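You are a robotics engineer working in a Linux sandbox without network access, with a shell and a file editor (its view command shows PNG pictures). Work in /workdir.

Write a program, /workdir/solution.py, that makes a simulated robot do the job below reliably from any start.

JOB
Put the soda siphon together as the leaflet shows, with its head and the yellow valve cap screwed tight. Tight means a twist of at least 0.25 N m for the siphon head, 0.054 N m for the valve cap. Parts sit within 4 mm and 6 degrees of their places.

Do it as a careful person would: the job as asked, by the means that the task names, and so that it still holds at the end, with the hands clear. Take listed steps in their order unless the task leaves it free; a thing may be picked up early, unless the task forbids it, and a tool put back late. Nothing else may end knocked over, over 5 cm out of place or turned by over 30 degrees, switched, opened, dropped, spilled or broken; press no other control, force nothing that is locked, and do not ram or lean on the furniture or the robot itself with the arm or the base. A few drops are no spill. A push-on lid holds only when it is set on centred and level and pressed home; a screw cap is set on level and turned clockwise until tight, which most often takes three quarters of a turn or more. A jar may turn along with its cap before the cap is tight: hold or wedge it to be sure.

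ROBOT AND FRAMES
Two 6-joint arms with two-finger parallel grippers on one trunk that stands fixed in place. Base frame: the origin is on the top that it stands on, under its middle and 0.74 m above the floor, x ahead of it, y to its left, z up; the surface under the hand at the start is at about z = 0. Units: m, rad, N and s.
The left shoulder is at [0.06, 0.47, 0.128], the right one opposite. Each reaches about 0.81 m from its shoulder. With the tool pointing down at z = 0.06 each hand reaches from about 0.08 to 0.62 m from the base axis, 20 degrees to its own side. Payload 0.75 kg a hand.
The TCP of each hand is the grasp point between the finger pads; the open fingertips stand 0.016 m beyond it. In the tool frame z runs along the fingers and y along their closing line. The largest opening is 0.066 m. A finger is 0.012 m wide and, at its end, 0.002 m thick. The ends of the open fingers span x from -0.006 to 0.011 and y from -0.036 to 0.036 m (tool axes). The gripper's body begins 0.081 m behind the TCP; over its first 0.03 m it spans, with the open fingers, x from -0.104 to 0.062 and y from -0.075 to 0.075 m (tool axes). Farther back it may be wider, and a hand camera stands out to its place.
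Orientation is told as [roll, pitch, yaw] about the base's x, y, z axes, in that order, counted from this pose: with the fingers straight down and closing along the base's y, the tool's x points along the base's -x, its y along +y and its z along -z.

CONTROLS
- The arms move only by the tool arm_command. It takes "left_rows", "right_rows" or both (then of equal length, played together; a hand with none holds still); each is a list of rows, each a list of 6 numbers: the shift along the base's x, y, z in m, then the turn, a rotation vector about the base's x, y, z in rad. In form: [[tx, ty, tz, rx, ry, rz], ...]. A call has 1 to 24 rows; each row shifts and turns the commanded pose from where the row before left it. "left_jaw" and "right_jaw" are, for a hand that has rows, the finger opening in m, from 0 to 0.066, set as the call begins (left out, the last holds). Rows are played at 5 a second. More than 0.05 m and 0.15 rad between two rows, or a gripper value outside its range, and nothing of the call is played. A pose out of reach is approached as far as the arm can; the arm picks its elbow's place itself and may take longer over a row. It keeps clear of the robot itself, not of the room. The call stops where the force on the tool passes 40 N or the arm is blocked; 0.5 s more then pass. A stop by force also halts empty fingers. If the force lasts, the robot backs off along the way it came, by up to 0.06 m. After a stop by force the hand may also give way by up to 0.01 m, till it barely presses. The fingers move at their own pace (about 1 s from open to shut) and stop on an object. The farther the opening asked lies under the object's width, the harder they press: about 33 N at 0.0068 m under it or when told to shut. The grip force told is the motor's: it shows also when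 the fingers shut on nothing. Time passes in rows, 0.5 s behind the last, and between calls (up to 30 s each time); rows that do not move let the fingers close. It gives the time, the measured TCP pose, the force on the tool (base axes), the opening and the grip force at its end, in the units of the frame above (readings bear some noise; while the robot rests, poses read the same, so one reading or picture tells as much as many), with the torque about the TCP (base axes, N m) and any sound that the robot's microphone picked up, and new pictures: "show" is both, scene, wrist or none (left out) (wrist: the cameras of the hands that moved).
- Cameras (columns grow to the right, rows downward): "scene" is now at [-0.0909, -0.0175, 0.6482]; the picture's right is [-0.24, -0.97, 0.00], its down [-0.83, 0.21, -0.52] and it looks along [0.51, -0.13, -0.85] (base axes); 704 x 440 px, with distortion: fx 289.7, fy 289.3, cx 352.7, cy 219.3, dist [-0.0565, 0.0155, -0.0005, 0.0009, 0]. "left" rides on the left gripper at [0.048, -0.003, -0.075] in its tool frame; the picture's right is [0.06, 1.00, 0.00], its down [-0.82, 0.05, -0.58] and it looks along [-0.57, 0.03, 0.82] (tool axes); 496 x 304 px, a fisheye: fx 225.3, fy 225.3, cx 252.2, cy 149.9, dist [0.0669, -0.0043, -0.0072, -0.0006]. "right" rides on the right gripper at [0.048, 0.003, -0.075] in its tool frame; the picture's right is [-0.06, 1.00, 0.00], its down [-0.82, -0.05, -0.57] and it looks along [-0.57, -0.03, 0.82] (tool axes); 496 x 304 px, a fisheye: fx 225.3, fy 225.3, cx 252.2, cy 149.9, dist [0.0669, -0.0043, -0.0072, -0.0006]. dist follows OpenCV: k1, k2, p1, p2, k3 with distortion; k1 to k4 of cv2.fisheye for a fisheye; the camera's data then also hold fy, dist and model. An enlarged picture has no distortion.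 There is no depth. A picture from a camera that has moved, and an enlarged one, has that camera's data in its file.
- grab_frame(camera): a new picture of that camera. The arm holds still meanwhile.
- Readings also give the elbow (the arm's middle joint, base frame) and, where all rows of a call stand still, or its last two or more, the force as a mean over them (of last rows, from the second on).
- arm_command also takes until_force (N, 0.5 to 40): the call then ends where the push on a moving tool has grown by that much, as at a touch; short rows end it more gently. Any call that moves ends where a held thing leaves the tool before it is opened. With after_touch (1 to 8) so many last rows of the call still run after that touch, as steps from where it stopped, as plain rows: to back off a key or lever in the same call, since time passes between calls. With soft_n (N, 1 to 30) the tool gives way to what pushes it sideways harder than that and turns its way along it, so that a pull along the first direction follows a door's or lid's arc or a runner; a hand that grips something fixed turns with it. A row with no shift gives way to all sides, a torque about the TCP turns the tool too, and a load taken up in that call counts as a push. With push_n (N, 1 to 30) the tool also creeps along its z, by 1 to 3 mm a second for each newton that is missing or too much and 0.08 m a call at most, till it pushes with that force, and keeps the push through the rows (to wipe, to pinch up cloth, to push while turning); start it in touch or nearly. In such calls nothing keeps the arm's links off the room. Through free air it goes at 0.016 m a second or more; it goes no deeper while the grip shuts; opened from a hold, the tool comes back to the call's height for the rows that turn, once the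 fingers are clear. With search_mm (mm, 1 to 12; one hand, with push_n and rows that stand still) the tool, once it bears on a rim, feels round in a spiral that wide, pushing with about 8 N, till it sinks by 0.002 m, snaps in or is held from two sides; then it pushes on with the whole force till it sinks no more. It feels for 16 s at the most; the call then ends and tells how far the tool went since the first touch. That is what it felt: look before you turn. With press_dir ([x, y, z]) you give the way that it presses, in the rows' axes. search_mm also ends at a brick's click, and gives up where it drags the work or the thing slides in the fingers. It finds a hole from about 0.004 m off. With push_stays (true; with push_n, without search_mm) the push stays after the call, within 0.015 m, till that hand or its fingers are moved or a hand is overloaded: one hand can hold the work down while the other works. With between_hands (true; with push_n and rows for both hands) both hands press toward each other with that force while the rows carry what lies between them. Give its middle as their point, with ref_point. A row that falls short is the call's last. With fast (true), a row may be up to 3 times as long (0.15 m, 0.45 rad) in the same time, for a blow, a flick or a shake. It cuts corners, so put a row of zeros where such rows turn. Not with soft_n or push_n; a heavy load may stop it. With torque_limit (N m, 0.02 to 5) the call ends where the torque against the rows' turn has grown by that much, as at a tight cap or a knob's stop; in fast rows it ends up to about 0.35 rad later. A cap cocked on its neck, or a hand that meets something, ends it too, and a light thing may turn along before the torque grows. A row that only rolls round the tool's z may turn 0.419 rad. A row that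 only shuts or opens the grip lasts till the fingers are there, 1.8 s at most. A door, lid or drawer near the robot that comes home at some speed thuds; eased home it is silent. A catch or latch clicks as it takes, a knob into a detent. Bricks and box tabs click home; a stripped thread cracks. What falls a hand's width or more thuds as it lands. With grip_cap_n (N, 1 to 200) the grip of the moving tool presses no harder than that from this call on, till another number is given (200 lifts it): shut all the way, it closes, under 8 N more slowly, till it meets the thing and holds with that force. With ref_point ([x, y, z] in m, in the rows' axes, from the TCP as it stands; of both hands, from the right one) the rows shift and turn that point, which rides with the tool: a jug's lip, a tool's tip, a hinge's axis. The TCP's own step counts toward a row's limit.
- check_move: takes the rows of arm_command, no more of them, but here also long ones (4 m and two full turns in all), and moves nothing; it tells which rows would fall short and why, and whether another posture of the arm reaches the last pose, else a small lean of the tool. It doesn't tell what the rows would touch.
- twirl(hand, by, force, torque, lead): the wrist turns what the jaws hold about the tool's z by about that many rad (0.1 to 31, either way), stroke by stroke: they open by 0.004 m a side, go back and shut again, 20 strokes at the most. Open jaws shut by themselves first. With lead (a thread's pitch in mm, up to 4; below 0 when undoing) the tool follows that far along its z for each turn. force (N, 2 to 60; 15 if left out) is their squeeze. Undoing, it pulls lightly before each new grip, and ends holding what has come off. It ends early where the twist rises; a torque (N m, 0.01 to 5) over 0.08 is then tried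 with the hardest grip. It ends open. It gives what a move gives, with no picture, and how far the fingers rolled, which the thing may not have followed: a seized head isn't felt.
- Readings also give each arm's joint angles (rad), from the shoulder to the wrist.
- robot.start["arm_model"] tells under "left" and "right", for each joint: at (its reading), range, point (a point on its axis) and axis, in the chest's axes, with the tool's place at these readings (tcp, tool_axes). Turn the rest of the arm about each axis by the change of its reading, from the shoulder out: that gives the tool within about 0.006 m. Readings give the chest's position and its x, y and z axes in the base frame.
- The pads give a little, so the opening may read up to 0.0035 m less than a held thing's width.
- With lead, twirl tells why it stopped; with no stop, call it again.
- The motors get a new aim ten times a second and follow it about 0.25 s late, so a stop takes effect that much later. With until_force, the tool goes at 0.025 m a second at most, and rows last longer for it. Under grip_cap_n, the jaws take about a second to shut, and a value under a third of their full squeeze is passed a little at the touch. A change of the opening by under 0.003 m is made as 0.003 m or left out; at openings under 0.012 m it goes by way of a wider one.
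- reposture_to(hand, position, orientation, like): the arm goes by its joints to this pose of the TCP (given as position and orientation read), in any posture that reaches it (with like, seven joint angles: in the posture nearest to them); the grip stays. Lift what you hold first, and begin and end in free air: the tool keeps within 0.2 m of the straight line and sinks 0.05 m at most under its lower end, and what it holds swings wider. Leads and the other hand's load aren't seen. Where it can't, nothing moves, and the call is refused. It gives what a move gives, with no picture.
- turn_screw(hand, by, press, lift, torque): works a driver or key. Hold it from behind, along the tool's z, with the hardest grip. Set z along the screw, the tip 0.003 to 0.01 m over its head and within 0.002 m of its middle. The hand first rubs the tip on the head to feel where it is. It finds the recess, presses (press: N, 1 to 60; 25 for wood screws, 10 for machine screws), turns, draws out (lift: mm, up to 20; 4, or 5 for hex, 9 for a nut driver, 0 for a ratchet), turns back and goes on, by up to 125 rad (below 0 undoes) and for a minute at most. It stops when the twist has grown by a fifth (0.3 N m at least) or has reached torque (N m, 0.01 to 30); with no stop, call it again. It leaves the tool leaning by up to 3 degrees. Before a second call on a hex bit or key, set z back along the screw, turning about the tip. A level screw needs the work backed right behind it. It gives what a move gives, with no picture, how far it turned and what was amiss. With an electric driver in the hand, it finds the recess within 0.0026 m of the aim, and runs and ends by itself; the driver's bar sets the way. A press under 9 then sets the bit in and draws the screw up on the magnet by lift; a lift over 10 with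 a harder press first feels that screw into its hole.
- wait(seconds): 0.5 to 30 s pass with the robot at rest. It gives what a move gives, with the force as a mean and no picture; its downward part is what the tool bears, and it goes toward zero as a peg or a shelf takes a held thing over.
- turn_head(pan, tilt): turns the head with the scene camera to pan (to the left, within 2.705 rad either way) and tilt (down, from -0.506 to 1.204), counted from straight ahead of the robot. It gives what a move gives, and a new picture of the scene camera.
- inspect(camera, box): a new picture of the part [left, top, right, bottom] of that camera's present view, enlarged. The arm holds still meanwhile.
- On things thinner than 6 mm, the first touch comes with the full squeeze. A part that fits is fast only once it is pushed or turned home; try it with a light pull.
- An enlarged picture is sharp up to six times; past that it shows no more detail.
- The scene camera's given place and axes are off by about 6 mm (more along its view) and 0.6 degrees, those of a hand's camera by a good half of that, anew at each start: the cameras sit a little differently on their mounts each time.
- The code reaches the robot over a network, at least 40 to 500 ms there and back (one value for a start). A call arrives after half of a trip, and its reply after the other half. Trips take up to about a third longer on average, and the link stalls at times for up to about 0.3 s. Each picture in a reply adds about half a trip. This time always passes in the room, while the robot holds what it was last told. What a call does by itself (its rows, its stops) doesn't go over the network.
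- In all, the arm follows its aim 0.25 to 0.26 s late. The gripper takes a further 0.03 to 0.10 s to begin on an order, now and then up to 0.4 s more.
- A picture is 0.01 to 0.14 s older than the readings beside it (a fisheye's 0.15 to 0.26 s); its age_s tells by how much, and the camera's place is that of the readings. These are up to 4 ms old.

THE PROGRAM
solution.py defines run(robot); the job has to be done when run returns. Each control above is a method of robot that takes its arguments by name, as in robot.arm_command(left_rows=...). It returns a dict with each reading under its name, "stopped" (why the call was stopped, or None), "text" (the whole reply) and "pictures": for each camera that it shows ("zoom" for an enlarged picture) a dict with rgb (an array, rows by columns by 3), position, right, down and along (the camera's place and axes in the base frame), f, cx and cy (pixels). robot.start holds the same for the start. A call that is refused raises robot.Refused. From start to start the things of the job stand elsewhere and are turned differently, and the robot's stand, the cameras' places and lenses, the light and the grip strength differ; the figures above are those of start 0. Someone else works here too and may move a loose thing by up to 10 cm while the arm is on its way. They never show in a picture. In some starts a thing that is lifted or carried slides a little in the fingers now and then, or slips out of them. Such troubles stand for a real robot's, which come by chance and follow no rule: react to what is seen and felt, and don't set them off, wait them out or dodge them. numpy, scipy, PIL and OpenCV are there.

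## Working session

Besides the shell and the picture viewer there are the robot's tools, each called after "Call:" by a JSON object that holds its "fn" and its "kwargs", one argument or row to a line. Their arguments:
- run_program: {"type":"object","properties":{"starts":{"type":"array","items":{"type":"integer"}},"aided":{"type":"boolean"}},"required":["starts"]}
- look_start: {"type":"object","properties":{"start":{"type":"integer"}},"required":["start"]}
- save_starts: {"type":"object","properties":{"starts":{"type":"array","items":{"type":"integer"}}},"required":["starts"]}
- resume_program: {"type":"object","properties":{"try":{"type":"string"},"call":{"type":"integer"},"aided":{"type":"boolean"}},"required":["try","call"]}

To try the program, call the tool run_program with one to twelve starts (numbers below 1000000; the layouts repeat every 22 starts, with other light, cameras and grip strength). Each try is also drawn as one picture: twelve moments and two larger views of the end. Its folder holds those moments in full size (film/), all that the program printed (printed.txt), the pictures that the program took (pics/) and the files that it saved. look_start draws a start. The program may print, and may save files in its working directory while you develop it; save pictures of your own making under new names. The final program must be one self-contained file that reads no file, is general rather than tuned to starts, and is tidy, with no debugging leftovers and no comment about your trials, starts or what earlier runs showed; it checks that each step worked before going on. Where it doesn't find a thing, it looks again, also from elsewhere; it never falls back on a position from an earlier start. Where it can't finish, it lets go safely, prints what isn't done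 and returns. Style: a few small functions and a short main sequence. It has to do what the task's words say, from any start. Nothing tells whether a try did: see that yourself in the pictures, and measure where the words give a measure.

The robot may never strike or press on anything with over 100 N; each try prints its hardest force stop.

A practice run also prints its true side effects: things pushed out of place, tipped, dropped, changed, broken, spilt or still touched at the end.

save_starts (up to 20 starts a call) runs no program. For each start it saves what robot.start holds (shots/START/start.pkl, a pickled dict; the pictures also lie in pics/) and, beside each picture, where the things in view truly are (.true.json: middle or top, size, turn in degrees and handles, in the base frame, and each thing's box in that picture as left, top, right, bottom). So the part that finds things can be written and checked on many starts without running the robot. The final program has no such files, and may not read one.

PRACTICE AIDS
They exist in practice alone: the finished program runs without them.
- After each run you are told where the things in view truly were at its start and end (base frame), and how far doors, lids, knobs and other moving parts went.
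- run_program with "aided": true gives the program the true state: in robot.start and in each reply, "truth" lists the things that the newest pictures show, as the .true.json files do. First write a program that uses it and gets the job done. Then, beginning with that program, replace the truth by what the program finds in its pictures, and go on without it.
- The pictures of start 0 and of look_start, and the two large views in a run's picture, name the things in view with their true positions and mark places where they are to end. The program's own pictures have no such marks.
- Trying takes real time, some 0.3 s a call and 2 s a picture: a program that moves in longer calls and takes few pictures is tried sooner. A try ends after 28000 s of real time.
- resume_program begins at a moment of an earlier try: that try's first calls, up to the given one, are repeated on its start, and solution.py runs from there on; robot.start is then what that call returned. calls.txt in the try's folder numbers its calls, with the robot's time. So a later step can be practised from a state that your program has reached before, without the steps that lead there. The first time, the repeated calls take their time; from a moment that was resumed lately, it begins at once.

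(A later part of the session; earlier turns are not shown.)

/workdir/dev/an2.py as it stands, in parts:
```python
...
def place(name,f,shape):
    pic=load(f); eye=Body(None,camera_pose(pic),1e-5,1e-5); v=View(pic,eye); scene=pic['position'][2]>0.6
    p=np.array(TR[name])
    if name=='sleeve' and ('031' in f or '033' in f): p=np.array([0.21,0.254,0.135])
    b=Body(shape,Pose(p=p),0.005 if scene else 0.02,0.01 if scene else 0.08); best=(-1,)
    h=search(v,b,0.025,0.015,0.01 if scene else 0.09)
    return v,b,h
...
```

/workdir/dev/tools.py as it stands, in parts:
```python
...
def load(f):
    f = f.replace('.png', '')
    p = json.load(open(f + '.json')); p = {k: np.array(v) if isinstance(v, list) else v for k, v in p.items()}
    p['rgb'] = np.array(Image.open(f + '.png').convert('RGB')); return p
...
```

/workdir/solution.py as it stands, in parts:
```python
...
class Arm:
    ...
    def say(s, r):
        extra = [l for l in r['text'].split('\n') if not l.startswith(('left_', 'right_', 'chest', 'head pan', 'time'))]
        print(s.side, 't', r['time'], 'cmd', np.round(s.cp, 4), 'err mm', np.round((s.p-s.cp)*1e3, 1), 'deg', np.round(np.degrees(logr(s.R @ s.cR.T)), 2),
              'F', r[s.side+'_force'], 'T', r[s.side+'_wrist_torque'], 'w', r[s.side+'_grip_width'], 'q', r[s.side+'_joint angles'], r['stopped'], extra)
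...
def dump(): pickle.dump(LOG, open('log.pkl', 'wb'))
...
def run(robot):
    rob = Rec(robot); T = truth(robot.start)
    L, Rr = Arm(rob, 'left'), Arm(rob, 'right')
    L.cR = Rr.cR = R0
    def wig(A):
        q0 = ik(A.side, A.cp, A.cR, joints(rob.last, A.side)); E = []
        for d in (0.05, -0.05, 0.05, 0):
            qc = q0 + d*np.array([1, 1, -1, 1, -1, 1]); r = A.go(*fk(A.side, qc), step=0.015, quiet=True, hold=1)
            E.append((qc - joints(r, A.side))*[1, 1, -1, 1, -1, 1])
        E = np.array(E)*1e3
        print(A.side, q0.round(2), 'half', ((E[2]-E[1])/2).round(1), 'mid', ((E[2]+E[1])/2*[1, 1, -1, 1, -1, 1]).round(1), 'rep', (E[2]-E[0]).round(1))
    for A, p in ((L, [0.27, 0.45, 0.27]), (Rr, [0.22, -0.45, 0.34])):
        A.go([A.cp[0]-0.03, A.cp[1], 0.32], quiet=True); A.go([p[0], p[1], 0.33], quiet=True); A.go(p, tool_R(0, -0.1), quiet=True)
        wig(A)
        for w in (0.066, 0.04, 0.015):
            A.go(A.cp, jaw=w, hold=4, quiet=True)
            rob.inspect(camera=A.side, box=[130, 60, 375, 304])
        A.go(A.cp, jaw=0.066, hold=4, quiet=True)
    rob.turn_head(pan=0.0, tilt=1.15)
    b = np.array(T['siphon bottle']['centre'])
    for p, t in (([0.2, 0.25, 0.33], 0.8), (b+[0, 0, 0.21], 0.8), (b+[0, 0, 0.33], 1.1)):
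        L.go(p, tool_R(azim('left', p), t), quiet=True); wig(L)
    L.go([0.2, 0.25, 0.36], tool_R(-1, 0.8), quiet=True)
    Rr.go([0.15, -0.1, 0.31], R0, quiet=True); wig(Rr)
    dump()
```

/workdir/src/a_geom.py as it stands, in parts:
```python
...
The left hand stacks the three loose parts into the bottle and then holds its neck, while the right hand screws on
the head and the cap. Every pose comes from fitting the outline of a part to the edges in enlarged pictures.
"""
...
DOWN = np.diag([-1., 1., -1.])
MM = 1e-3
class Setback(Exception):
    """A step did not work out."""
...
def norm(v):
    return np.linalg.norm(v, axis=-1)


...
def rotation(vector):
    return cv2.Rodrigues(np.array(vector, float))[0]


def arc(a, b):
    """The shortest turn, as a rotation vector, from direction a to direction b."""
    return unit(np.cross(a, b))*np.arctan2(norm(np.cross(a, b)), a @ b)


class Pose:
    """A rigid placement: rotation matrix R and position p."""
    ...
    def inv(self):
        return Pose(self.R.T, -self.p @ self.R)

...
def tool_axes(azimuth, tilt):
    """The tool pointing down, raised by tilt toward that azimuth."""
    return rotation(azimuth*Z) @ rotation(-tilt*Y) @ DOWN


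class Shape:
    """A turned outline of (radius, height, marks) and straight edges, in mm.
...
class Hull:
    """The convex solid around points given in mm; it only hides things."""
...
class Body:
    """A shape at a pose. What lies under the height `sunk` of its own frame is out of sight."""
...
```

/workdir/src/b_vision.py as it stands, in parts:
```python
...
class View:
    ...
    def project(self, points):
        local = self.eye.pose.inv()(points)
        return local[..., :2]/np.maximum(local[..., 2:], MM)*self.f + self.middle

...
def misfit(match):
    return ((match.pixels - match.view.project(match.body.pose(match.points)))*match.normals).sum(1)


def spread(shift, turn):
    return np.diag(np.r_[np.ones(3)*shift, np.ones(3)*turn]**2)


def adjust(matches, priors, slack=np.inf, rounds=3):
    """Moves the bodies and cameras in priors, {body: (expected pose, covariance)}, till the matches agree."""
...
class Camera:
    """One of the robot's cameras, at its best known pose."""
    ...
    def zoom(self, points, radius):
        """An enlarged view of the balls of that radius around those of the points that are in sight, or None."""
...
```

```bash
cd /workdir && cat > src/c_arm.py <<'EOF'
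# ---------------------------------------------------------------- arms

AXES = np.array([Z, Y, Y, Z, Y, Z])
LINKS = np.array([0*Z, 0.06*X + 0.3*Z, 0.3*Z, 0*Z, 0.2*Z, 0*Z])
LIMITS = np.array([[-3.054, -1.815, 0.035, -3.054, -1.833, -3.054], [3.054, 1.222, 3.107, 3.054, 2.199, 3.054]])
JOINT_DOUBT = np.diag(np.array([0.015, 0.03, 0.03, 0.04, 0.05, 0.04])**2)
JOINT_STILL = np.array([0.5, 0.4, 0.4, 1.2, 1.0, 1.5])*1e-3
OPEN = 0.066

# The gripper in its tool frame (mm): a finger's y counts from its pad; balls are centre and radius.
FINGER_EDGES = np.array([[(17, 20, -25), (9, 1.55, 16)], [(6, 0, 16), (-1, 0, 16)], [(-1, 0, 16), (-23.3, 6.17, -45)]])
FINGER = np.array([(9, 0, 16), (9, 2, 16), (-1, 0, 16), (-1, 2, 16), (17, 0, -25), (17, 20, -25), (-8, 20, -25),
                   (22, 6, -80), (22, 40, -80), (-30, 6, -80), (-30, 40, -80), (-23.3, 6, -45)])
FINGER_HULLS = Hull(FINGER), Hull(FINGER*[1, -1, 1])
FINGER_BALLS = np.array([(3, 2, 9, 7), (2, 10, -20, 15), (0, 20, -52, 22)])
HAND_HULL = Hull([*product((-25, 25), (-60, 60), (-81, -130)), *product((-104, 30), (-25, 25), (-90, -200))])
HAND_BALLS = np.array([(0, 45, -105, 30), (0, -45, -105, 30), (40, 0, -95, 25), (-75, 0, -105, 32), (0, 0, -120, 40),
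                       (0, 0, -170, 42), (0, 0, -210, 45)])


def placed(pose, balls):
    return np.c_[pose(balls[:, :3]*MM), balls[:, 3]*MM]


def eased(count):
    """Fractions of a way, for that many rows at full pace, that start and end gently."""
    count = int(1.5*count) + 1
    return (1 - np.cos(np.pi*np.arange(1, count + 1)/count))/2


class Arm:
    """One arm. Its soft joints are steered one by one against their friction, and what its camera shows corrects
    its readings. Poses and `joints` are the best guess at the true ones; `q` and `aim` are as read and as told."""

    def __init__(self, robot, side):
        self.robot, self.side = robot, side
        self.shoulder = np.array([0.06, 0.47 if side == 'left' else -0.47, 0.128])
        self.offset, self.play, self.way = np.zeros(6), np.zeros(6), np.zeros(6)
        self.camera, self.mount, self.load = Camera(robot, side, robot.start['pictures'][side]), Pose(), None
        camera = self.camera.pose
        self.read(robot.start)
        self.aim = self.solve(Pose(DOWN, self.pose.p), self.q)
        self.mount, self.camera.pose = self.pose.inv() @ camera, camera

    @property
    def pose(self):
        return self.camera.pose @ self.mount.inv()

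    @property
    def joints(self):
        return self.q + self.offset

    def frames(self, q):
        """The frames at the far ends of the six links; the last one is the tool's."""
        frames = [Pose(p=self.shoulder)]
        for angle, axis, link in zip(q, AXES, LINKS):
            R = frames[-1].R @ rotation(angle*axis)
            frames.append(Pose(R, frames[-1].p + R @ link))
        return frames[1:]

    def jacobian(self, q, point):
        frames = self.frames(q)
        axes = np.array([frame.R @ axis for frame, axis in zip(frames, AXES)])
        return np.c_[np.cross(axes, point - [self.shoulder, *(frame.p for frame in frames[:5])]), axes].T

    def solve(self, pose, near):
        """The joint angles for a tool pose, with the wrist's posture that lies nearest."""
        x, y, z = pose.p - norm(LINKS[4])*pose.z - self.shoulder
        upper, fore, kink = norm(LINKS[1]), norm(LINKS[2]), np.arctan2(LINKS[1, 0], LINKS[1, 2])
        bend = np.arccos(np.clip((x*x + y*y + z*z - upper**2 - fore**2)/(2*upper*fore), -1, 1))
        lean = np.arctan2(np.hypot(x, y), z) - np.arctan2(fore*np.sin(bend), upper + fore*np.cos(bend))
        W = (rotation(np.arctan2(y, x)*Z) @ rotation((lean + bend)*Y)).T @ pose.R
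        postures = [np.array([np.arctan2(y, x), lean - kink, bend + kink, np.arctan2(s*W[1, 2], s*W[0, 2]),
                              s*np.arccos(np.clip(W[2, 2], -1, 1)), np.arctan2(s*W[2, 1], -s*W[2, 0])]) for s in (1, -1)]
        return min(postures, key=lambda q: np.abs(q - near)[3:5].sum())

    def read(self, reply):
        side = self.side
        tool = Pose(Rotation.from_euler('xyz', reply[side + '_orientation']).as_matrix() @ DOWN, reply[side + '_position'])
        q = np.delete(reply[side + '_joint angles'], 2)*([-1, 1, 1, -1, 1, -1] if side == 'left' else 1)
        weights = np.r_[1, 1, 1, .15, .15, .15]
        J = weights[:, None]*self.jacobian(q, tool.p)
        self.q = q + np.linalg.solve(J.T @ J + 4e-4*np.eye(6), J.T @ (weights*(tool - self.frames(q)[-1])))
        self.reply, self.width = reply, reply[side + '_grip_width']
        self.camera.pose = self.frames(self.joints)[-1] @ self.mount
        if self.load:
            self.load.follow()

    def camera_doubt(self):
        J = self.jacobian(self.joints, self.camera.pose.p)
        return J @ JOINT_DOUBT @ J.T + spread(1e-4, 1e-3)

    def believe_camera(self):
        """Sets the joints' offsets so that the camera lies where its pictures have put it."""
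        seen = self.camera.pose
        for _ in range(3):
            self.camera.pose = self.frames(self.joints)[-1] @ self.mount
            J = self.jacobian(self.joints, self.camera.pose.p)
            self.offset = self.offset + JOINT_DOUBT @ J.T @ np.linalg.solve(self.camera_doubt(), seen - self.camera.pose)

    def blockers(self):
        fingers = [Body(hull, self.pose @ Pose(p=side*self.width/2*Y)) for hull, side in zip(FINGER_HULLS, (1, -1))]
        return [*fingers, Body(HAND_HULL, self.pose)]

    def balls(self, q):
        """Balls that cover forearm, hand and load at these joint angles."""
        frames, finger = self.frames(q), FINGER_BALLS + [0, self.width/2/MM, 0, 0]
        balls = [placed(frames[2], np.array([(0, 0, z, 40) for z in (-60, -130, -200)])),
                 placed(frames[5], np.vstack([HAND_BALLS, finger, finger*[1, -1, 1, 1]]))]
        return np.vstack(balls + ([placed(frames[5] @ self.load.local, self.load.balls)] if self.load else []))

    def lead(self, q, way):
        """How far ahead of the joints the aim has to be for them to move that way, or (way 0) to rest."""
        stretch = max(0., q[1] + 0.4)
        friction = np.array([2, 9 + 14*stretch, 7, 4, 4, 1])*1e-3*(1 + self.play)
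        return way*friction - np.array([0, 6 + 30*stretch, 0, 0, 0, 0])*1e-3

    def send(self, aims, **options):
        """Plays joint aims as rows; gives whether all of them were played."""
        rows, pose = [], self.frames(self.aim)[-1]
        for aim in np.clip(aims, *(LIMITS + [[0.02], [-0.02]])):
            last = self.aim
            count = 1 + int(np.abs(aim - last) @ [15, 15, 12, 8, 8, 8])
            for self.aim in np.linspace(last, aim, count + 1)[1:]:
                before, pose = pose, self.frames(self.aim)[-1]
                rows.append((pose - before).tolist())
        for first in range(0, len(rows), 24):
            self.read(self.robot.arm_command(**{self.side + '_rows': rows[first:first + 24]}, **options))
            if self.reply['stopped']:
                self.aim = self.q + self.lead(self.q, 0)
                return False
        return True

    def follow(self, path, free=True):
        """Moves along a path of joint angles. In free air, what it ends up short by improves the next move."""
        path = np.vstack([self.q, path - self.offset])
        steps = np.diff(path, axis=0)
        ways = np.sign(steps)*(np.abs(steps) > JOINT_STILL*norm(steps)[:, None]/max(norm(steps).sum(), 1e-9))
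        aims = [q + self.lead(q, way) for q, way in zip(path, [ways[0], *ways])]
        if not self.send([*aims, *aims[-1:]*3, path[-1] + self.lead(path[-1], 0)]):
            raise Setback(f'the {self.side} arm was stopped: {self.reply["stopped"]}')
        way, moved = ways[-1], np.abs(self.q - path[0]) > JOINT_STILL
        if free:
            short = (way != 0)*(path[-1] - self.q) + ~moved*way*JOINT_STILL
            turned = (way != self.way) & (np.abs(steps).sum(0).max() < 0.05)
            friction = (self.lead(self.q, 1) - self.lead(self.q, 0))/(1 + self.play)
            self.play = np.clip(self.play + turned*way*short/2/friction, -0.7, 0.7)
            self.aim = self.aim - np.where(turned, short/2, short)
        self.way = np.where(moved & (way != 0), way, self.way)

    def line(self, start, goal, pace):
        """Joint angles along the straight way from joint angles to a tool pose, at pace (m a row)."""
        pose, path = self.frames(start)[-1], [start]
        step = goal - pose
        for share in eased(max(norm(step[:3]), norm(step[3:])/5)/pace):
            path.append(self.solve(pose.moved(share*step[:3], share*step[3:]), path[-1]))
        return np.array(path[1:])

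    def move(self, goal, pace=0.006, free=True):
        self.follow(self.line(self.joints, goal, pace), free)

    def settle(self, goal, point=np.zeros(3), within=0.4*MM):
        """Moves to a pose in free air, and corrects till a point of the tool frame is that near its place."""
        for _ in range(6):
            if norm(goal(point) - self.pose(point)) < within and norm((goal - self.pose)[3:]) < 0.008:
                return
            self.move(goal)

    def jaws(self, opening, **options):
        self.send([self.aim]*(2 + int(abs(opening - self.width)/0.012)), **{self.side + '_jaw': opening}, **options)

    def calibrate(self):
        """Finds how the camera sits on the hand from where it sees the fingers."""
        matches, prior = [], {self.camera: (self.camera.pose, spread(0.004, 0.007))}
        tool = self.pose
        for opening in (0.03, OPEN):
            self.jaws(opening)
            edges = FINGER_EDGES + self.width/2/MM*Y
            fingers = Body(Shape(lines=[edges, edges*[1, -1, 1]]), tool)
            self.camera.pose = prior[self.camera][0]
            hits, match = search(self.camera.zoom(tool([0*Z]), 0.048), fingers, [], 0.01, 0.012)
            if hits > 0.5:
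                matches.append(match._replace(body=fingers))
        adjust(matches, prior)
        self.mount = tool.inv() @ self.camera.pose


EOF
cat > src/d_cell.py <<'EOF'
# ---------------------------------------------------------------- the things of the job

class Thing(Body):
    """A part. It stands at the height `level`, or rides on a parent (a hand or the bottle) at the pose `local`."""

    def __init__(self, name, shape, balls, level=0., sunk=-1.):
        super().__init__(shape, None, sunk)
        self.name, self.balls, self.level, self.parent, self.local = name, np.array(balls, float), level, None, None

    def attach(self, parent):
        self.parent, self.local = parent, parent and parent.pose.inv() @ self.pose

    def follow(self):
        if self.parent:
            self.pose = self.parent.pose @ self.local

    def upright(self, position):
        return Pose(self.pose.moved(turn=arc(self.pose.z, Z)).R, position)

    def prior(self):
        if self.parent:
            return self.pose, spread(0.03, 0.2)
        return self.upright([*self.pose.p[:2], self.level]), np.diag(np.array([4*MM, 4*MM, 0.3*MM, 0.004, 0.004, 0.3])**2)


def column(heights, radius):
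    return [(0, 0, z, radius) for z in heights]


def siphon_parts():
    """Bottle, sleeve, ring, tube, head and cap, in mm; heights count from the face that a part rests on."""
    bottle = Shape([(0, 0), (46, 0, 'cs'), (46, 15, 'cs'), (46, 134.5, 's'), (42, 146, 's'), (35.3, 154, 's'),
                    (22, 172, 's'), (18.6, 180, 's'), (18.5, 186, 'cs'), (18.5, 209), (19, 209, 's'), (19, 220),
                    (18, 222, 'c'), (15, 222, 'c'), (13.5, 220.5, 'c'), (13.5, 170), (0, 170)])
    sleeve = Shape([(9.4, -50), (11.8, -50), (12.8, -49, 'cs'), (12.8, 0), (17.5, 0, 'cs'), (17.5, 5, 'c'),
                    (10.6, 5, 'c'), (9.4, 3.8, 'c'), (9.4, -50)])
    ring = Shape([(4.7, -6), (8.7, -6), (8.7, 0), (17.5, 0, 'cs'), (17.5, 8, 'c'), (6.2, 8, 'c'), (4.7, 6.5, 'c'), (4.7, -6)])
    tube = Shape([(0, -190.5), (4, -190.5, 'cs'), (4, 0), (9, 0, 'cs'), (8.9, 13.5, 'c'), (2.5, 13.5, 'c'), (0, 13.5)])
    head = Shape([(19.5, 0), (24.8, 0, 'cs'), (24.8, 29, 'c'), (21.5, 29, 'cs'), (21.5, 46, 's'), (20.2, 52, 'c'),
                  (11, 60, 'c'), (4.9, 60, 's'), (4.9, 69), (3.9, 71, 'c'), (0, 71), (0, 42), (19.5, 42)],
                 lines=[[(x, side*y, z), (x2, side*y, z)] for side in (1, -1) for x, x2, y, z in ((25, 50, 7, 49), (-25, -40, 5.5, 46))])
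    cap = Shape([(5, 0), (10, 0, 'cs'), (9.75, 16.4, 'c'), (9, 18), (0, 18), (0, 14), (5, 14)])
    return [Thing('bottle', bottle, column((40, 80, 120), 48) + column((160,), 32) + column((190, 210), 20)),
            Thing('neck sleeve', sleeve, column((-5,), 18) + column((-35,), 15), 0.056, -0.022),
            Thing('sealing ring', ring, column((4,), 18), 0.034, 0.),
            Thing('riser tube', tube, column(range(5, -190, -21), 10), 0.1965, -0.1625),
            Thing('siphon head', head, column((22, 50), 25) + [(42, 0, 46, 16), (-44, 0, 38, 18)]),
            Thing('valve cap', cap, column((10,), 12))]


# ---------------------------------------------------------------- seeing and moving in the cell

SURE = 0.5
FIXTURES = np.array([(0.01, 0, 0, 0.055), *((0.01 - 0.2*z, 0, z, 0.035) for z in np.arange(0.05, 0.6, 0.05)),
                     (0.06, 0.47, 0, 0.09), (0.06, -0.47, 0, 0.09), (0.06, 0.47, 0.1, 0.06), (0.06, -0.47, 0.1, 0.06),
                     *((0.27 + 0.5*z, y, z, 0.03) for y in np.arange(-0.65, -0.1, 0.05) for z in np.arange(0, 0.26, 0.05))])


def squeeze(margin, enough):
    return np.sum(np.maximum(1 - np.asarray(margin)/enough, 0)**2)


class Cell:
    """The robot and what is known of the things before it."""

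    def __init__(self, robot):
        self.robot, self.things = robot, siphon_parts()
        self.bottle = self.things[0]
        self.left, self.right = self.arms = Arm(robot, 'left'), Arm(robot, 'right')
        self.scene = Camera(robot, 'scene', robot.turn_head(pan=0., tilt=1.15)['pictures']['scene'])

    def observe(self, cameras, things, points, radius, doubt=0.005, lean=0.05):
        """Looks at the points with each camera, and makes all poses agree with where the things show.

        Gives the set of (camera, thing) that were seen."""
        arms = [arm for arm in self.arms if arm.camera in cameras]
        priors = {arm.camera: (arm.camera.pose, arm.camera_doubt()) for arm in arms}
        matches = []
        for camera in cameras:
            view = camera.zoom(np.array(points), radius)
            for thing in things if view else ():
                hits, match = search(view, thing, self.blockers(camera, thing), doubt, lean)
                if hits > SURE:
                    priors.setdefault(thing, thing.prior())
                    matches.append(match._replace(body=thing))
                    adjust(matches, priors)
                    for other in set(self.things) - set(priors):
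                        other.follow()
        for thing in set(self.things) & set(priors):
            thing.attach(thing.parent)
        for arm in arms:
            arm.believe_camera()
        return {(match.view.eye, match.body) for match in matches}

    def blockers(self, camera, thing):
        """What may hide the thing from the camera."""
        hands = [body for arm in self.arms for body in arm.blockers()[:2 if arm.camera is camera else 3]]
        return hands + [other for other in self.things if other is not thing and other.pose]

    def obstacles(self, arm, ignore=()):
        other = self.left if arm is self.right else self.right
        things = [placed(t.pose, t.balls) for t in self.things if t.pose and t not in (arm.load, *ignore)]
        return np.vstack([FIXTURES, other.balls(other.joints), *things])

    def strain(self, arm, q, obstacles):
        """How near a posture comes to obstacles, the table and the joints' limits."""
        balls = arm.balls(q)
        gaps = (norm(balls[:, None, :3] - obstacles[:, :3]) - obstacles[:, 3]).min(1) - balls[:, 3]
        floor = balls[:10, 2] - balls[:10, 3] - 0.02
        room = np.minimum(q - arm.offset - LIMITS[0], LIMITS[1] - q + arm.offset)
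        return squeeze(gaps, 0.03) + squeeze(floor, 0.03) + 2*squeeze(room, 0.15) + 4*squeeze(q[2] - 0.2, 0.8)

    def awkward(self, arm, pose, obstacles, near=np.r_[0, 0, 0, 0, 1, 0]):
        """How ill a tool pose is suited for fine work."""
        q = arm.solve(pose, near)
        return self.strain(arm, q, obstacles) + 3*squeeze(abs(q[4]), 0.6) + 0.05*q[3]**2

    def travel(self, arm, goal, near=np.r_[0, 0, 0, 0, 1, 0], ignore=()):
        """Goes up, over and down to a pose, at the height that keeps best clear of everything."""
        end, obstacles, routes = arm.solve(goal, near), self.obstacles(arm, ignore), []
        for height in (0., 0.14, 0.2, 0.26, 0.29, 0.32, 0.36, 0.4, 0.46):
            up = arm.line(arm.joints, arm.pose.moved(max(height - arm.pose.p[2], 0)*Z), 0.03)
            down = arm.line(end, goal.moved(max(height - goal.p[2], 0)*Z), 0.03)
            swing = down[-1] - up[-1]
            over = up[-1] + np.outer(eased(np.abs(swing) @ [12, 12, 8, 6, 6, 4]), swing)
            route = np.vstack([up, over, down[-2::-1], end])
            routes.append((sum(self.strain(arm, q, obstacles) + 0.02 for q in route), route))
        arm.follow(min(routes, key=lambda route: route[0])[1])

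    def park(self, arm):
        self.travel(arm, Pose(tool_axes(0, -0.1), [0.27, 0.45, 0.27] if arm is self.left else [0.22, -0.45, 0.33]))


EOF
cat > src/debug.py <<'EOF'


# ================================================================ DEBUG
import pickle, time, os, traceback
np.set_printoptions(precision=2, suppress=True, linewidth=200)
LOG, DBG = [], dict(n=0, truth={}, t=0, f=open('log.txt', 'w', buffering=1))
NAMES = {'bottle': 'siphon bottle'}
def say(*a): print(f"[{DBG['n']:3d} {DBG['t']:5.0f}s]", *a, file=DBG['f'])
class Rec:
    def __init__(s, robot):
        s.robot, s.start, s.Refused = robot, robot.start, robot.Refused; s.note(robot.start)
    def note(s, r):
        for t in r.get('truth') or []: DBG['truth'][t['name']] = dict(t, n=DBG['n'])
        DBG['t'] = r.get('time', DBG['t'])
    def __getattr__(s, name):
        if name.startswith('__'): raise AttributeError(name)
        def f(**k):
            DBG['n'] += 1
            r = getattr(s.robot, name)(**k); s.note(r)
            LOG.append((name, k, {a: b for a, b in r.items() if a != 'pictures'}))
            extra = [l[:230] for l in r['text'].split('\n') if l and not l.startswith(('left_', 'right_', 'chest', 'head pan', 'time', 'truth')) and 'joints allow' not in l]
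            if name != 'inspect' and name != 'turn_head' and (extra or r['stopped']): say('   !!', name, r['stopped'], extra)
            return r
        return f
    def __reduce__(s): return (str, ('robot',))
def tru(thing):
    t = DBG['truth'].get(NAMES.get(thing.name, thing.name))
    return t and f"true {np.array(t['centre'])*1e3} z{t['foot_top_z']} tilt {t['tilt']} yaw {t['yaw']} @{t['n']}"
def est(thing):
    z = thing.shape.corners[:, 1]
    return f"{thing.name} est {np.round(thing.pose([0, 0, (z.min()+z.max())/2])*1e3, 1)} tilt {np.degrees(arc(Z, thing.pose.z))[:2]}"
def draw(view, body, blockers, name, text):
    im = (255*(view.rgb/255.)**0.7).astype(np.uint8)[..., ::-1].copy()
    m = view.match(body, blockers, 2); px = view.project(body.pose(m.points))
    for p, e, c in zip(px, misfit(m), m.weights):
        cv2.circle(im, tuple(int(v) for v in np.round(p*16)), 16, (0, 255, 0) if abs(e) < 1.2 and c > .2 else (255, 0, 255), -1, cv2.LINE_AA, 4)
    cv2.putText(im, text, (3, 16), 0, 0.55, (0, 255, 255), 2)
    cv2.imwrite(name, im, [cv2.IMWRITE_JPEG_QUALITY, 85])
_search = search
def search(view, body, blockers, doubt, lean):
    t = time.process_time(); hits, m = _search(view, body, blockers, doubt, lean)
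    name = getattr(body, 'name', 'fingers').split()[-1]
    d = m and (m.body.pose(m.points.mean(0)) - body.pose(m.points.mean(0)))*1e3 if m and len(m.points) else None
    say(f"   {view.eye.name:5s} {name:7s} hits {hits:.2f} n {m and len(m.points)} d {d if d is None else d.round(1)} tilt {m and np.degrees(arc(body.pose.z, m.body.pose.z)).round(1)} {time.process_time()-t:.1f}s")
    draw(view, m.body if m else body, blockers, f"o{DBG['n']:03d}_{view.eye.name}_{name}.jpg", f"{DBG['n']} {view.eye.name} {name} {hits:.2f}")
    return hits, m
_observe = Cell.observe
def observe(self, cameras, things, *a, **k):
    r = _observe(self, cameras, things, *a, **k)
    for t in things: say('  ', est(t), tru(t))
    for arm in self.arms:
        if arm.camera in cameras: say('  ', arm.side, 'offset deg', np.degrees(arm.offset).round(1))
    return r
Cell.observe = observe
_follow = Arm.follow
def follow(self, path, free=True):
    start = self.pose
    try: _follow(self, path, free)
    finally:
        goal = self.frames(path[-1])[-1]; e = self.pose - goal
        say(f"{self.side} {'move' if free else 'push'} by {((goal.p-start.p)*1e3).round(1)} to {(goal.p*1e3).round(0)} err {(e[:3]*1e3).round(1)} {np.degrees(e[3:]).round(1)} dq {((self.joints-path[-1])*1e3).round(1)} q {self.q} F {self.reply[self.side+'_force']} w {self.width}")
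Arm.follow = follow
def checkpoint(cell, name):
    say('==== checkpoint', name, 'call', DBG['n'])
    pickle.dump(cell.__dict__, open(f'cp_{name}.pkl', 'wb')) if False else None
_run = run
def run(robot):
    try: _run(Rec(robot))
    except Exception: say(traceback.format_exc()); print(traceback.format_exc()[-600:])
    finally: pickle.dump(LOG, open('log.pkl', 'wb'))
EOF
cat > src/t1.py <<'EOF'
def run(robot):
    cell = Cell(robot)
    for arm in cell.arms:
        arm.move(Pose(DOWN, arm.pose.p - 0.03*X + 0.03*np.sign(arm.shoulder[1])*Y), 0.02)
        cell.park(arm)
        nominal = arm.mount
        arm.calibrate()
        say('mount', (arm.mount - nominal)*[1e3,1e3,1e3,57,57,57])
    T = {t['name']: t for t in robot.start['truth']}
    T.update(DBG['truth'])
    for t in cell.things:
        e = T[NAMES.get(t.name, t.name)]
        t.pose = Pose(rotation(np.radians(e['yaw'] + 90)*Z), [*e['centre'][:2], t.level])
    for box in ([150,130,360,330],[340,130,550,330]):
        robot.inspect(camera='scene', box=box)
    bottle, sleeve, ring, tube, head, cap = cell.things
    cell.observe([cell.scene], [bottle], bottle.pose([[0,0,.03],[0,0,.2]]), 0.055, 0.015, 0.02)
    L, R = cell.arms
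    az = np.arctan2(*(bottle.pose.p - L.shoulder)[1::-1])
    g = Pose(tool_axes(az, 0.7), bottle.pose.p + 0.29*Z)
    cell.travel(L, g); L.settle(g)
    cell.observe([L.camera], [bottle], bottle.pose([[0,0,.21]]), 0.06, 0.025, 0.09)
    az = np.arctan2(*(bottle.pose.p - R.shoulder)[1::-1])
    gr = Pose(tool_axes(az, 0.7), bottle.pose.p + 0.27*Z - 0.12*np.array([np.cos(az), np.sin(az), 0]))
    cell.travel(R, gr)
    cell.observe([R.camera], [bottle], bottle.pose([[0,0,.2]]), 0.06, 0.025, 0.09)
    L.settle(g)
    rng = np.random.default_rng(0)
    for i in range(4):
        L.settle(g.moved(rng.normal(size=3)*0.002)); say('--')
    cell.observe([L.camera], [bottle], bottle.pose([[0,0,.21]]), 0.04)
    L.move(g.moved(-0.04*Z))
    cell.observe([L.camera], [bottle], bottle.pose([[0,0,.21]]), 0.04)
    L.move(g)
    cell.observe([L.camera], [bottle], bottle.pose([[0,0,.21]]), 0.04)
EOF
cat > build.sh <<'EOF'
#!/bin/bash
# build.sh main-part [debug...] -> solution.py
cd /workdir; cat src/a_geom.py src/b_vision.py src/c_arm.py src/d_cell.py "$@" > solution.py; python3 -m py_compile solution.py && wc -l solution.py
EOF
chmod +x build.sh; ./build.sh src/t1.py src/debug.py
```

```text
714 solution.py
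```

Call:
{"fn": "run_program", "kwargs": {
  "starts": [3],
  "aided": true
}}

```text
start 3: the program ran to its end; ended at 169 s after 71 calls; force stops 0; side effects: none; picture: runs/007_start3/film.png
truly, at the start (base frame, m): siphon bottle middle [0.163, -0.055, 0.111], turned -79.0 degrees; neck sleeve middle [0.212, 0.254, 0.034], turned -98.0 degrees; sealing ring middle [0.202, 0.185, 0.035], turned -98.0 degrees; riser tube middle [0.192, 0.116, 0.108], turned -98.0 degrees; siphon head middle [0.164, -0.209, 0.036], turned -104.0 degrees; valve cap middle [0.19, -0.327, 0.009], turned -119.0 degrees; leaflet middle [0.378, -0.386, 0.133], turned -99.0 degrees; drying block middle [0.202, 0.185, 0.017], turned -98.0 degrees
truly, at the end (base frame, m): siphon bottle middle [0.163, -0.055, 0.111], turned -79.0 degrees; neck sleeve middle [0.212, 0.254, 0.034], turned -98.0 degrees; sealing ring middle [0.202, 0.185, 0.035], turned -98.0 degrees; riser tube middle [0.192, 0.116, 0.108], turned -98.0 degrees; siphon head middle [0.164, -0.209, 0.036], turned -104.0 degrees; valve cap middle [0.19, -0.327, 0.009], turned -119.0 degrees; drying block middle [0.202, 0.185, 0.017], turned -98.0 degrees; leaflet middle [0.378, -0.386, 0.133], turned -99.0 degrees
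```

```bash
cd /workdir && ls runs/007_start3 | head -30; cut -c1-230 runs/007_start3/log.txt
```

```text
calls.txt
film
film.png
log.pkl
log.txt
o008_left_fingers.jpg
o010_left_fingers.jpg
o016_right_fingers.jpg
o018_right_fingers.jpg
o021_scene_bottle.jpg
o032_left_bottle.jpg
o036_right_bottle.jpg
o067_left_bottle.jpg
o069_left_bottle.jpg
o071_left_bottle.jpg
pics
printed.txt
solution.py
[  2     6s] left move by [-30.  30.  -0.] to [255.  86. 296.] err [-1.9  2.3 10.9] [-0.4 -0.4 -0. ] dq [ -2.9  -3.1 -34.1   3.3  27.9  -1.7] q [-1.1   0.31  0.88  0.    1.94 -1.1 ] F [4.4, -7.3, 6.1] w 0.066
[  6    25s] left move by [ 16.7 362.1 -37.1] to [270. 450. 270.] err [ 1.5  0.9 -4.2] [0.  0.3 0. ] dq [ 4.8  6.6  9.4  0.  -9.9  4.9] q [-0.08 -0.41  1.85 -0.01  1.8  -0.08] F [2.3, 0.4, 0.8] w 0.066
[  8    27s]    left  fingers hits 0.99 n 142 d [ 2.5 -1.3 -7.7] tilt [ 0.   0.2 -0. ] 0.1s
[ 10    30s]    left  fingers hits 0.99 n 138 d [ 2.4 -1.3 -7.4] tilt [ 0.   0.2 -0. ] 0.1s
[ 10    30s] mount [ 3.46  1.07 -6.88  0.04 -0.23 -0.26]
[ 11    33s] right move by [-30. -30.  -0.] to [ 274. -213.  298.] err [-2.3 -0.4  5.1] [ 0.  -0.1  0. ] dq [  5.5  -2.8 -14.3  -1.6  15.8   5.1] q [ 0.88 -0.06  1.39 -0.    1.81  0.88] F [0.7, 1.6, 0.2] w 0.066
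[ 14    47s] right move by [ -51.2 -236.6   27.2] to [ 220. -450.  330.] err [ 0.4 -0.9 -0.4] [ 0.5 -0.1 -0.1] dq [-14.8  -1.3   2.2   8.1  -3.6 -11. ] q [ 0.1  -0.52  1.72  0.02  2.05  0.1 ] F [0.5, -0.7, 0.7] w 0.066
[ 16    49s]    right fingers hits 0.97 n 149 d [ 5.5  5.1 -1.6] tilt [ 0.1  0.3 -0. ] 0.1s
[ 18    51s]    right fingers hits 0.99 n 137 d [ 5.4  5.1 -1.3] tilt [ 0.1  0.3 -0. ] 0.1s
[ 18    51s] mount [ 5.87 -4.99 -0.58  0.01 -0.28  0.13]
[ 21    51s]    scene bottle  hits 0.92 n 298 d [ 3.8 -7.9  4.3] tilt [-0.6 -0.2  0. ] 1.4s
[ 21    51s]    bottle est [169.1 -63.5 111. ] tilt [-0.49  0.01] true [163. -55. 111.] z[0.0, 0.222] tilt 0 yaw -79.0 @21
[ 25    73s] left move by [-102.4 -515.4   24.2] to [169. -64. 290.] err [-0.8  1.3  0.5] [-0.2  0.1  0.2] dq [-1.6 -6.9  9.3  2.3 -5.4 -5.9] q [-1.37  0.19  1.27  0.    0.98 -0.01] F [0.7, -6.3, 4.2] w 0.066
[ 26    75s] left move by [ 0.8 -1.3 -0.5] to [169. -64. 290.] err [-1.4  1.6 -3.7] [ 0.6  0.3 -0.3] dq [-0.3 -1.4  9.7 -5.4  2.7  4.8] q [-1.37  0.2   1.27 -0.01  0.98  0.  ] F [1.7, -6.4, 5.0] w 0.066
[ 27    77s] left move by [ 1.4 -1.6  3.7] to [169. -64. 290.] err [ 0.8 -0.4 -0.5] [0.1 0.  0.3] dq [ 0.3  3.2 -3.6  3.2  2.5 -4.9] q [-1.37  0.2   1.26  0.    0.98 -0.  ] F [0.7, -1.4, 0.2] w 0.066
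[ 28    79s] left move by [-0.8  0.4  0.5] to [169. -64. 290.] err [-0.9  0.9 -3.5] [0.4 0.2 0. ] dq [-1.  -0.8  9.9 -1.  -2.  -2.1] q [-1.37  0.2   1.27 -0.    0.98 -0.  ] F [0.6, -2.1, 1.2] w 0.066
[ 29    81s] left move by [ 0.9 -0.9  3.5] to [169. -64. 290.] err [-0.3  0.6 -1. ] [ 0.3 -0.   0.2] dq [-1.7  0.5  0.5  4.7  4.2 -5. ] q [-1.37  0.2   1.26  0.    0.99 -0.01] F [-0.9, 3.4, -4.9] w 0.066
[ 30    83s] left move by [ 0.3 -0.6  1. ] to [169. -64. 290.] err [-0.5  0.6  1.4] [-0.2 -0.4 -0.3] dq [-1.6 -5.   4.6  3.  -4.5  5.9] q [-1.37  0.2   1.27  0.    0.98  0.01] F [1.5, -7.8, 4.9] w 0.066
[ 31    85s] left move by [ 0.5 -0.6 -1.4] to [169. -64. 290.] err [1.9 0.8 2.6] [-0.1  0.2  0. ] dq [ 6.2 -1.4 -5.8 -8.2  5.4  6.6] q [-1.36  0.2   1.25 -0.01  0.99  0.01] F [-0.9, 1.3, -1.6] w 0.066
[ 32    85s]    left  bottle  hits 0.94 n 94 d [-4.   3.1 -2.2] tilt [ 1. -4.  0.] 0.4s
[ 32    85s]    bottle est [165.8 -62.4 111. ] tilt [-0.07 -0.1 ] true [163. -55. 111.] z[0.0, 0.222] tilt 0 yaw -79.0 @32
[ 32    85s]    left offset deg [ 1.2  0.5 -1.1 -1.9  0.5 -3. ]
[ 35   100s] right move by [-84.6 272.3 -59.6] to [ 136. -179.  270.] err [ 0.8  0.5 -2.5] [-0.3  0.3  0.2] dq [ -9.4   5.5   2.6  13.6  -1.9 -15.2] q [ 1.31 -0.62  2.14  0.01  0.92 -0.02] F [-0.7, 2.2, 0.3] w 0.066
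[ 36   100s]    right bottle  hits 0.87 n 212 d [ 10.1  -4.1 -15.2] tilt [-3.5 -1.2 -0. ] 0.8s
[ 36   100s]    bottle est [167.2 -60.9 111. ] tilt [-0.07  0.02] true [163. -55. 111.] z[0.0, 0.222] tilt 0 yaw -79.0 @36
[ 36   100s]    right offset deg [ 0.3 -1.6  0.5  1.9 -1.8  0.4]
[ 37   104s] left move by [-7.6  0.4 -4.3] to [169. -64. 290.] err [ 0.9 -1.5  0.1] [ 0.1 -0.1  0.1] dq [ -0.3   7.6 -11.7   4.5   6.2  -2.9] q [-1.39  0.2   1.27  0.04  0.98  0.05] F [2.2, -6.7, 4.3] w 0.066
[ 38   106s] left move by [-0.9  1.5 -0.1] to [169. -64. 290.] err [-0.9 -1.2 -1.5] [-0.   0.1 -0.3] dq [-0.6  3.2  0.3 -5.2 -3.3  5.7] q [-1.39  0.19  1.28  0.03  0.97  0.06] F [-0.5, -1.0, -2.4] w 0.066
[ 39   108s] left move by [0.9 1.2 1.5] to [169. -64. 290.] err [-0.2  1.4  1.3] [ 0.1 -0.   0. ] dq [-0.3 -4.1  0.7  1.3  4.6 -0.5] q [-1.39  0.19  1.28  0.04  0.98  0.05] F [0.7, -3.3, 1.8] w 0.066
[ 40   110s] left move by [ 0.2 -1.4 -1.3] to [169. -64. 290.] err [-0.2 -0.4  0.4] [0.1 0.2 0. ] dq [ 0.4  2.3 -5.4 -2.9  4.6  0.1] q [-1.39  0.19  1.27  0.03  0.98  0.05] F [0.2, -1.4, -0.3] w 0.066
[ 41   112s] left move by [ 0.2  0.4 -0.4] to [169. -64. 290.] err [ 0.2 -0.4  0.2] [0.1 0.  0. ] dq [ 0.5  2.4 -4.7 -0.9  3.6  0.5] q [-1.39  0.19  1.27  0.03  0.98  0.05] F [-0.2, -1.3, 2.7] w 0.066
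[ 42   114s] left move by [-0.2  0.4 -0.2] to [169. -64. 290.] err [-0.3 -0.8 -0.7] [ 0.  -0.1  0. ] dq [-2.1  2.3 -0.9  4.4 -1.4 -3.1] q [-1.39  0.19  1.28  0.04  0.97  0.05] F [1.1, -2.4, 1.2] w 0.066
[ 43   116s] left move by [0.5 0.5 2. ] to [169. -65. 291.] err [-0.4  0.9  1.3] [-0.3 -0.1  0.2] dq [-1.8 -6.   6.   4.4 -4.7 -6.2] q [-1.39  0.19  1.28  0.04  0.97  0.05] F [0.0, -2.2, 0.2] w 0.066
[ 44   118s] left move by [ 0.4 -0.9 -1.3] to [169. -65. 291.] err [ 0.7 -1.  -1.9] [0.1 0.1 0.2] dq [ 1.   4.3 -0.4 -0.6 -2.3 -2.3] q [-1.39  0.2   1.27  0.03  0.97  0.05] F [1.6, -7.8, 4.8] w 0.066
[ 45   119s] left move by [-0.7  1.   1.9] to [169. -65. 291.] err [-1.4  2.2 -4.7] [ 0.8  0.2 -0.1] dq [-1.6 -1.9 12.5 -0.3  3.8  0.3] q [-1.39  0.19  1.28  0.03  0.98  0.05] F [-1.3, 3.8, -4.2] w 0.066
[ 46   122s] left move by [ 1.4 -2.2  4.7] to [169. -65. 291.] err [ 0.4  0.2 -1.2] [-0.1 -0.1  0.2] dq [-0.3 -2.   7.5  3.6 -7.2 -4.6] q [-1.39  0.19  1.28  0.04  0.97  0.05] F [0.0, 2.3, -4.0] w 0.066
[ 47   123s] left move by [-0.4 -0.2  1.2] to [169. -65. 291.] err [0.5 0.4 0.6] [-0.1  0.   0.1] dq [ 1.1 -1.9  1.2  0.  -0.9 -1.3] q [-1.39  0.19  1.27  0.03  0.98  0.05] F [-1.2, 4.3, -4.5] w 0.066
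[ 48   125s] left move by [-0.5 -0.4 -0.6] to [169. -65. 291.] err [-0.1 -0.4  3.1] [-0.3 -0.1 -0.2] dq [ 0.8 -1.  -6.3 -3.3  1.4  5.5] q [-1.39  0.19  1.27  0.03  0.98  0.06] F [-1.4, 1.3, -3.3] w 0.066
[ 48   125s] --
[ 49   127s] left move by [ 0.  -0.4 -3.6] to [169. -66. 291.] err [ 0.7  1.6 -0.9] [ 0.3  0.1 -0.2] dq [ 3.4 -2.5  4.3 -5.1  3.4  7.7] q [-1.39  0.19  1.27  0.03  0.98  0.06] F [-0.5, -1.7, 1.8] w 0.066
[ 50   129s] left move by [-0.7 -1.6  0.9] to [169. -66. 291.] err [ 1.7  1.7 -0.8] [ 0.4 -0.3 -0.2] dq [ 3.2 -1.4  2.   1.4  5.8  8.7] q [-1.39  0.19  1.27  0.04  0.98  0.06] F [-0.4, 2.7, -3.7] w 0.066
[ 51   131s] left move by [-1.7 -1.7  0.8] to [169. -66. 291.] err [-0.7 -2.5  0.5] [-0.5  0.2  0.3] dq [ -2.9   4.3  -4.6   2.2  -6.8 -11.4] q [-1.39  0.2   1.27  0.04  0.97  0.04] F [0.9, -6.2, 3.5] w 0.066
[ 52   133s] left move by [ 0.7  2.5 -0.5] to [169. -66. 291.] err [ 1.2  1.2 -2.2] [ 0.5 -0.1 -0. ] dq [2.4 0.5 3.2 0.7 4.3 3.9] q [-1.39  0.2   1.27  0.03  0.98  0.06] F [-0.1, 1.4, -2.1] w 0.066
[ 53   135s] left move by [-1.2 -1.2  2.2] to [169. -66. 291.] err [-1.5 -0.2  1.2] [-0.1  0.2  0. ] dq [-2.5 -0.8 -2.2 -0.9  1.6 -3.5] q [-1.39  0.19  1.27  0.03  0.98  0.05] F [0.7, -7.2, 4.4] w 0.066
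[ 54   137s] left move by [ 1.5  0.2 -1.2] to [169. -66. 291.] err [-0.4 -0.2 -0.1] [-0.1  0.   0. ] dq [-0.7 -0.7  2.1 -0.2 -3.  -1.1] q [-1.39  0.19  1.27  0.03  0.97  0.05] F [0.4, -3.1, 1.6] w 0.066
[ 54   137s] --
[ 55   139s] left move by [ 2.8  3.1 -2. ] to [172. -63. 289.] err [-2.1 -1.2  0.2] [-0.2  0.4 -0. ] dq [-2.5  1.6 -2.  -5.6 -1.7 -3.4] q [-1.38  0.19  1.29  0.02  0.96  0.06] F [0.8, -2.9, 1.4] w 0.066
[ 56   141s] left move by [ 2.1  1.2 -0.2] to [172. -63. 289.] err [1.9 1.6 0.4] [ 0.2 -0.6  0. ] dq [ 0.7 -3.   1.9 10.8  2.8  1.7] q [-1.38  0.18  1.29  0.04  0.97  0.06] F [-0.1, -0.4, -1.9] w 0.066
[ 57   143s] left move by [-1.9 -1.6 -0.4] to [172. -63. 289.] err [ 0.4 -0.5 -2. ] [ 0.3 -0.   0.1] dq [-0.2  4.5 -1.6  2.6  1.9 -1.9] q [-1.38  0.19  1.29  0.03  0.97  0.06] F [1.7, -7.5, 3.8] w 0.066
[ 58   145s] left move by [-0.4  0.5  2. ] to [172. -63. 289.] err [ 0.2 -1.  -2.1] [0.  0.2 0. ] dq [ 0.8  3.6  1.6 -2.8 -3.9 -0.1] q [-1.38  0.19  1.29  0.03  0.96  0.06] F [0.0, -3.8, 1.3] w 0.066
[ 59   146s] left move by [-0.2  1.   2.1] to [172. -63. 289.] err [ 1.4 -0.3 -0.3] [ 0.1 -0.3  0.1] dq [ 0.9  2.6 -3.   5.2  1.  -0.6] q [-1.38  0.19  1.29  0.03  0.97  0.06] F [-0.4, 0.9, -2.4] w 0.066
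[ 60   148s] left move by [-1.4  0.3  0.3] to [172. -63. 289.] err [-0.9  0.7  3.5] [-0.3 -0.1 -0.2] dq [-0.8 -5.6 -1.3 -1.7  0.9  3. ] q [-1.38  0.18  1.29  0.03  0.97  0.06] F [1.2, -4.0, 3.7] w 0.066
[ 60   148s] --
[ 61   150s] left move by [-4.2 -3.9 -2. ] to [167. -66. 290.] err [ 1.3  1.  -1.7] [ 0.4 -0.2 -0.1] dq [2.3 1.  1.3 1.4 4.6 4.9] q [-1.39  0.19  1.28  0.04  0.98  0.05] F [-0.8, 7.8, -4.8] w 0.066
[ 62   152s] left move by [-1.3 -1.   1.7] to [167. -66. 290.] err [-1.7 -1.2  0.4] [-0.2  0.1 -0.2] dq [-2.8  1.1 -1.5 -2.4 -2.9 -0.1] q [-1.4   0.19  1.27  0.04  0.97  0.04] F [-0.4, 1.2, -1.4] w 0.066
[ 63   154s] left move by [ 1.7  1.2 -0.4] to [167. -66. 290.] err [ 1.3  0.7 -0.6] [-0.2 -0.2 -0.1] dq [ 2.7 -4.2  9.4 -0.6 -9.2  5.2] q [-1.39  0.19  1.28  0.04  0.96  0.05] F [0.2, -0.3, -0.7] w 0.066
[ 64   156s] left move by [-1.3 -0.7  0.6] to [167. -66. 290.] err [ 1.1  1.6 -1.9] [ 0.4 -0.1 -0. ] dq [ 2.4 -1.3  5.1  0.5  3.3  3.9] q [-1.39  0.19  1.28  0.04  0.98  0.05] F [0.5, 3.7, -2.6] w 0.066
[ 65   158s] left move by [-1.1 -1.6  1.9] to [167. -66. 290.] err [-1.1 -1.   0. ] [-0.3  0.1 -0.1] dq [-1.3 -0.5  2.9 -3.4 -7.6 -0.2] q [-1.4   0.19  1.28  0.04  0.97  0.04] F [-0.7, 1.7, -2.6] w 0.066
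[ 66   160s] left move by [ 1.1  1.  -0. ] to [167. -66. 290.] err [ 0.9 -0.7 -1.1] [ 0.2 -0.   0.3] dq [-0.3  4.4 -3.4  5.4  1.6 -6.7] q [-1.4   0.2   1.27  0.04  0.97  0.04] F [0.0, -2.8, 0.9] w 0.066
[ 66   160s] --
[ 67   160s]    left  bottle  hits 0.96 n 139 d [-1.7 -0.9  0.5] tilt [-0.1 -0.2  0. ] 0.4s
[ 67   160s]    bottle est [166.7 -60.9 111. ] tilt [-0.01 -0.01] true [163. -55. 111.] z[0.0, 0.222] tilt 0 yaw -79.0 @67
[ 67   160s]    left offset deg [ 1.3  0.6 -1.1 -1.9  0.7 -3.2]
[ 68   164s] left move by [  0.2   1.4 -38.4] to [169. -64. 250.] err [-1.6 -0.7  0.8] [-0.2  0.5  0.1] dq [-1.7  0.4 -2.5 -5.4  0.3 -5.4] q [-1.39  0.18  1.42  0.03  0.83  0.05] F [0.5, -2.5, 0.2] w 0.066
[ 69   164s]    left  bottle  hits 0.92 n 159 d [-0.2 -0.4  0.3] tilt [-0.  0. -0.] 0.4s
[ 69   164s]    bottle est [166.8 -61.1 111. ] tilt [0. 0.] true [163. -55. 111.] z[0.0, 0.222] tilt 0 yaw -79.0 @69
[ 69   164s]    left offset deg [ 1.3  0.6 -1.1 -1.9  0.7 -3.2]
[ 70   169s] left move by [ 1.5  0.5 39.5] to [169. -64. 290.] err [0.  1.4 0.1] [-0.   0.  -0.1] dq [ 1.4 -5.3  7.2 -2.6 -2.   2.8] q [-1.39  0.19  1.29  0.03  0.97  0.06] F [-0.2, 1.9, -1.4] w 0.066
[ 71   169s]    left  bottle  hits 0.94 n 143 d [ 0.1  0.4 -0.3] tilt [ 0. -0. -0.] 0.4s
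[ 71   169s]    bottle est [166.7 -60.9 111. ] tilt [-0. -0.] true [163. -55. 111.] z[0.0, 0.222] tilt 0 yaw -79.0 @71
[ 71   169s]    left offset deg [ 1.3  0.6 -1.1 -1.9  0.7 -3.2]
```

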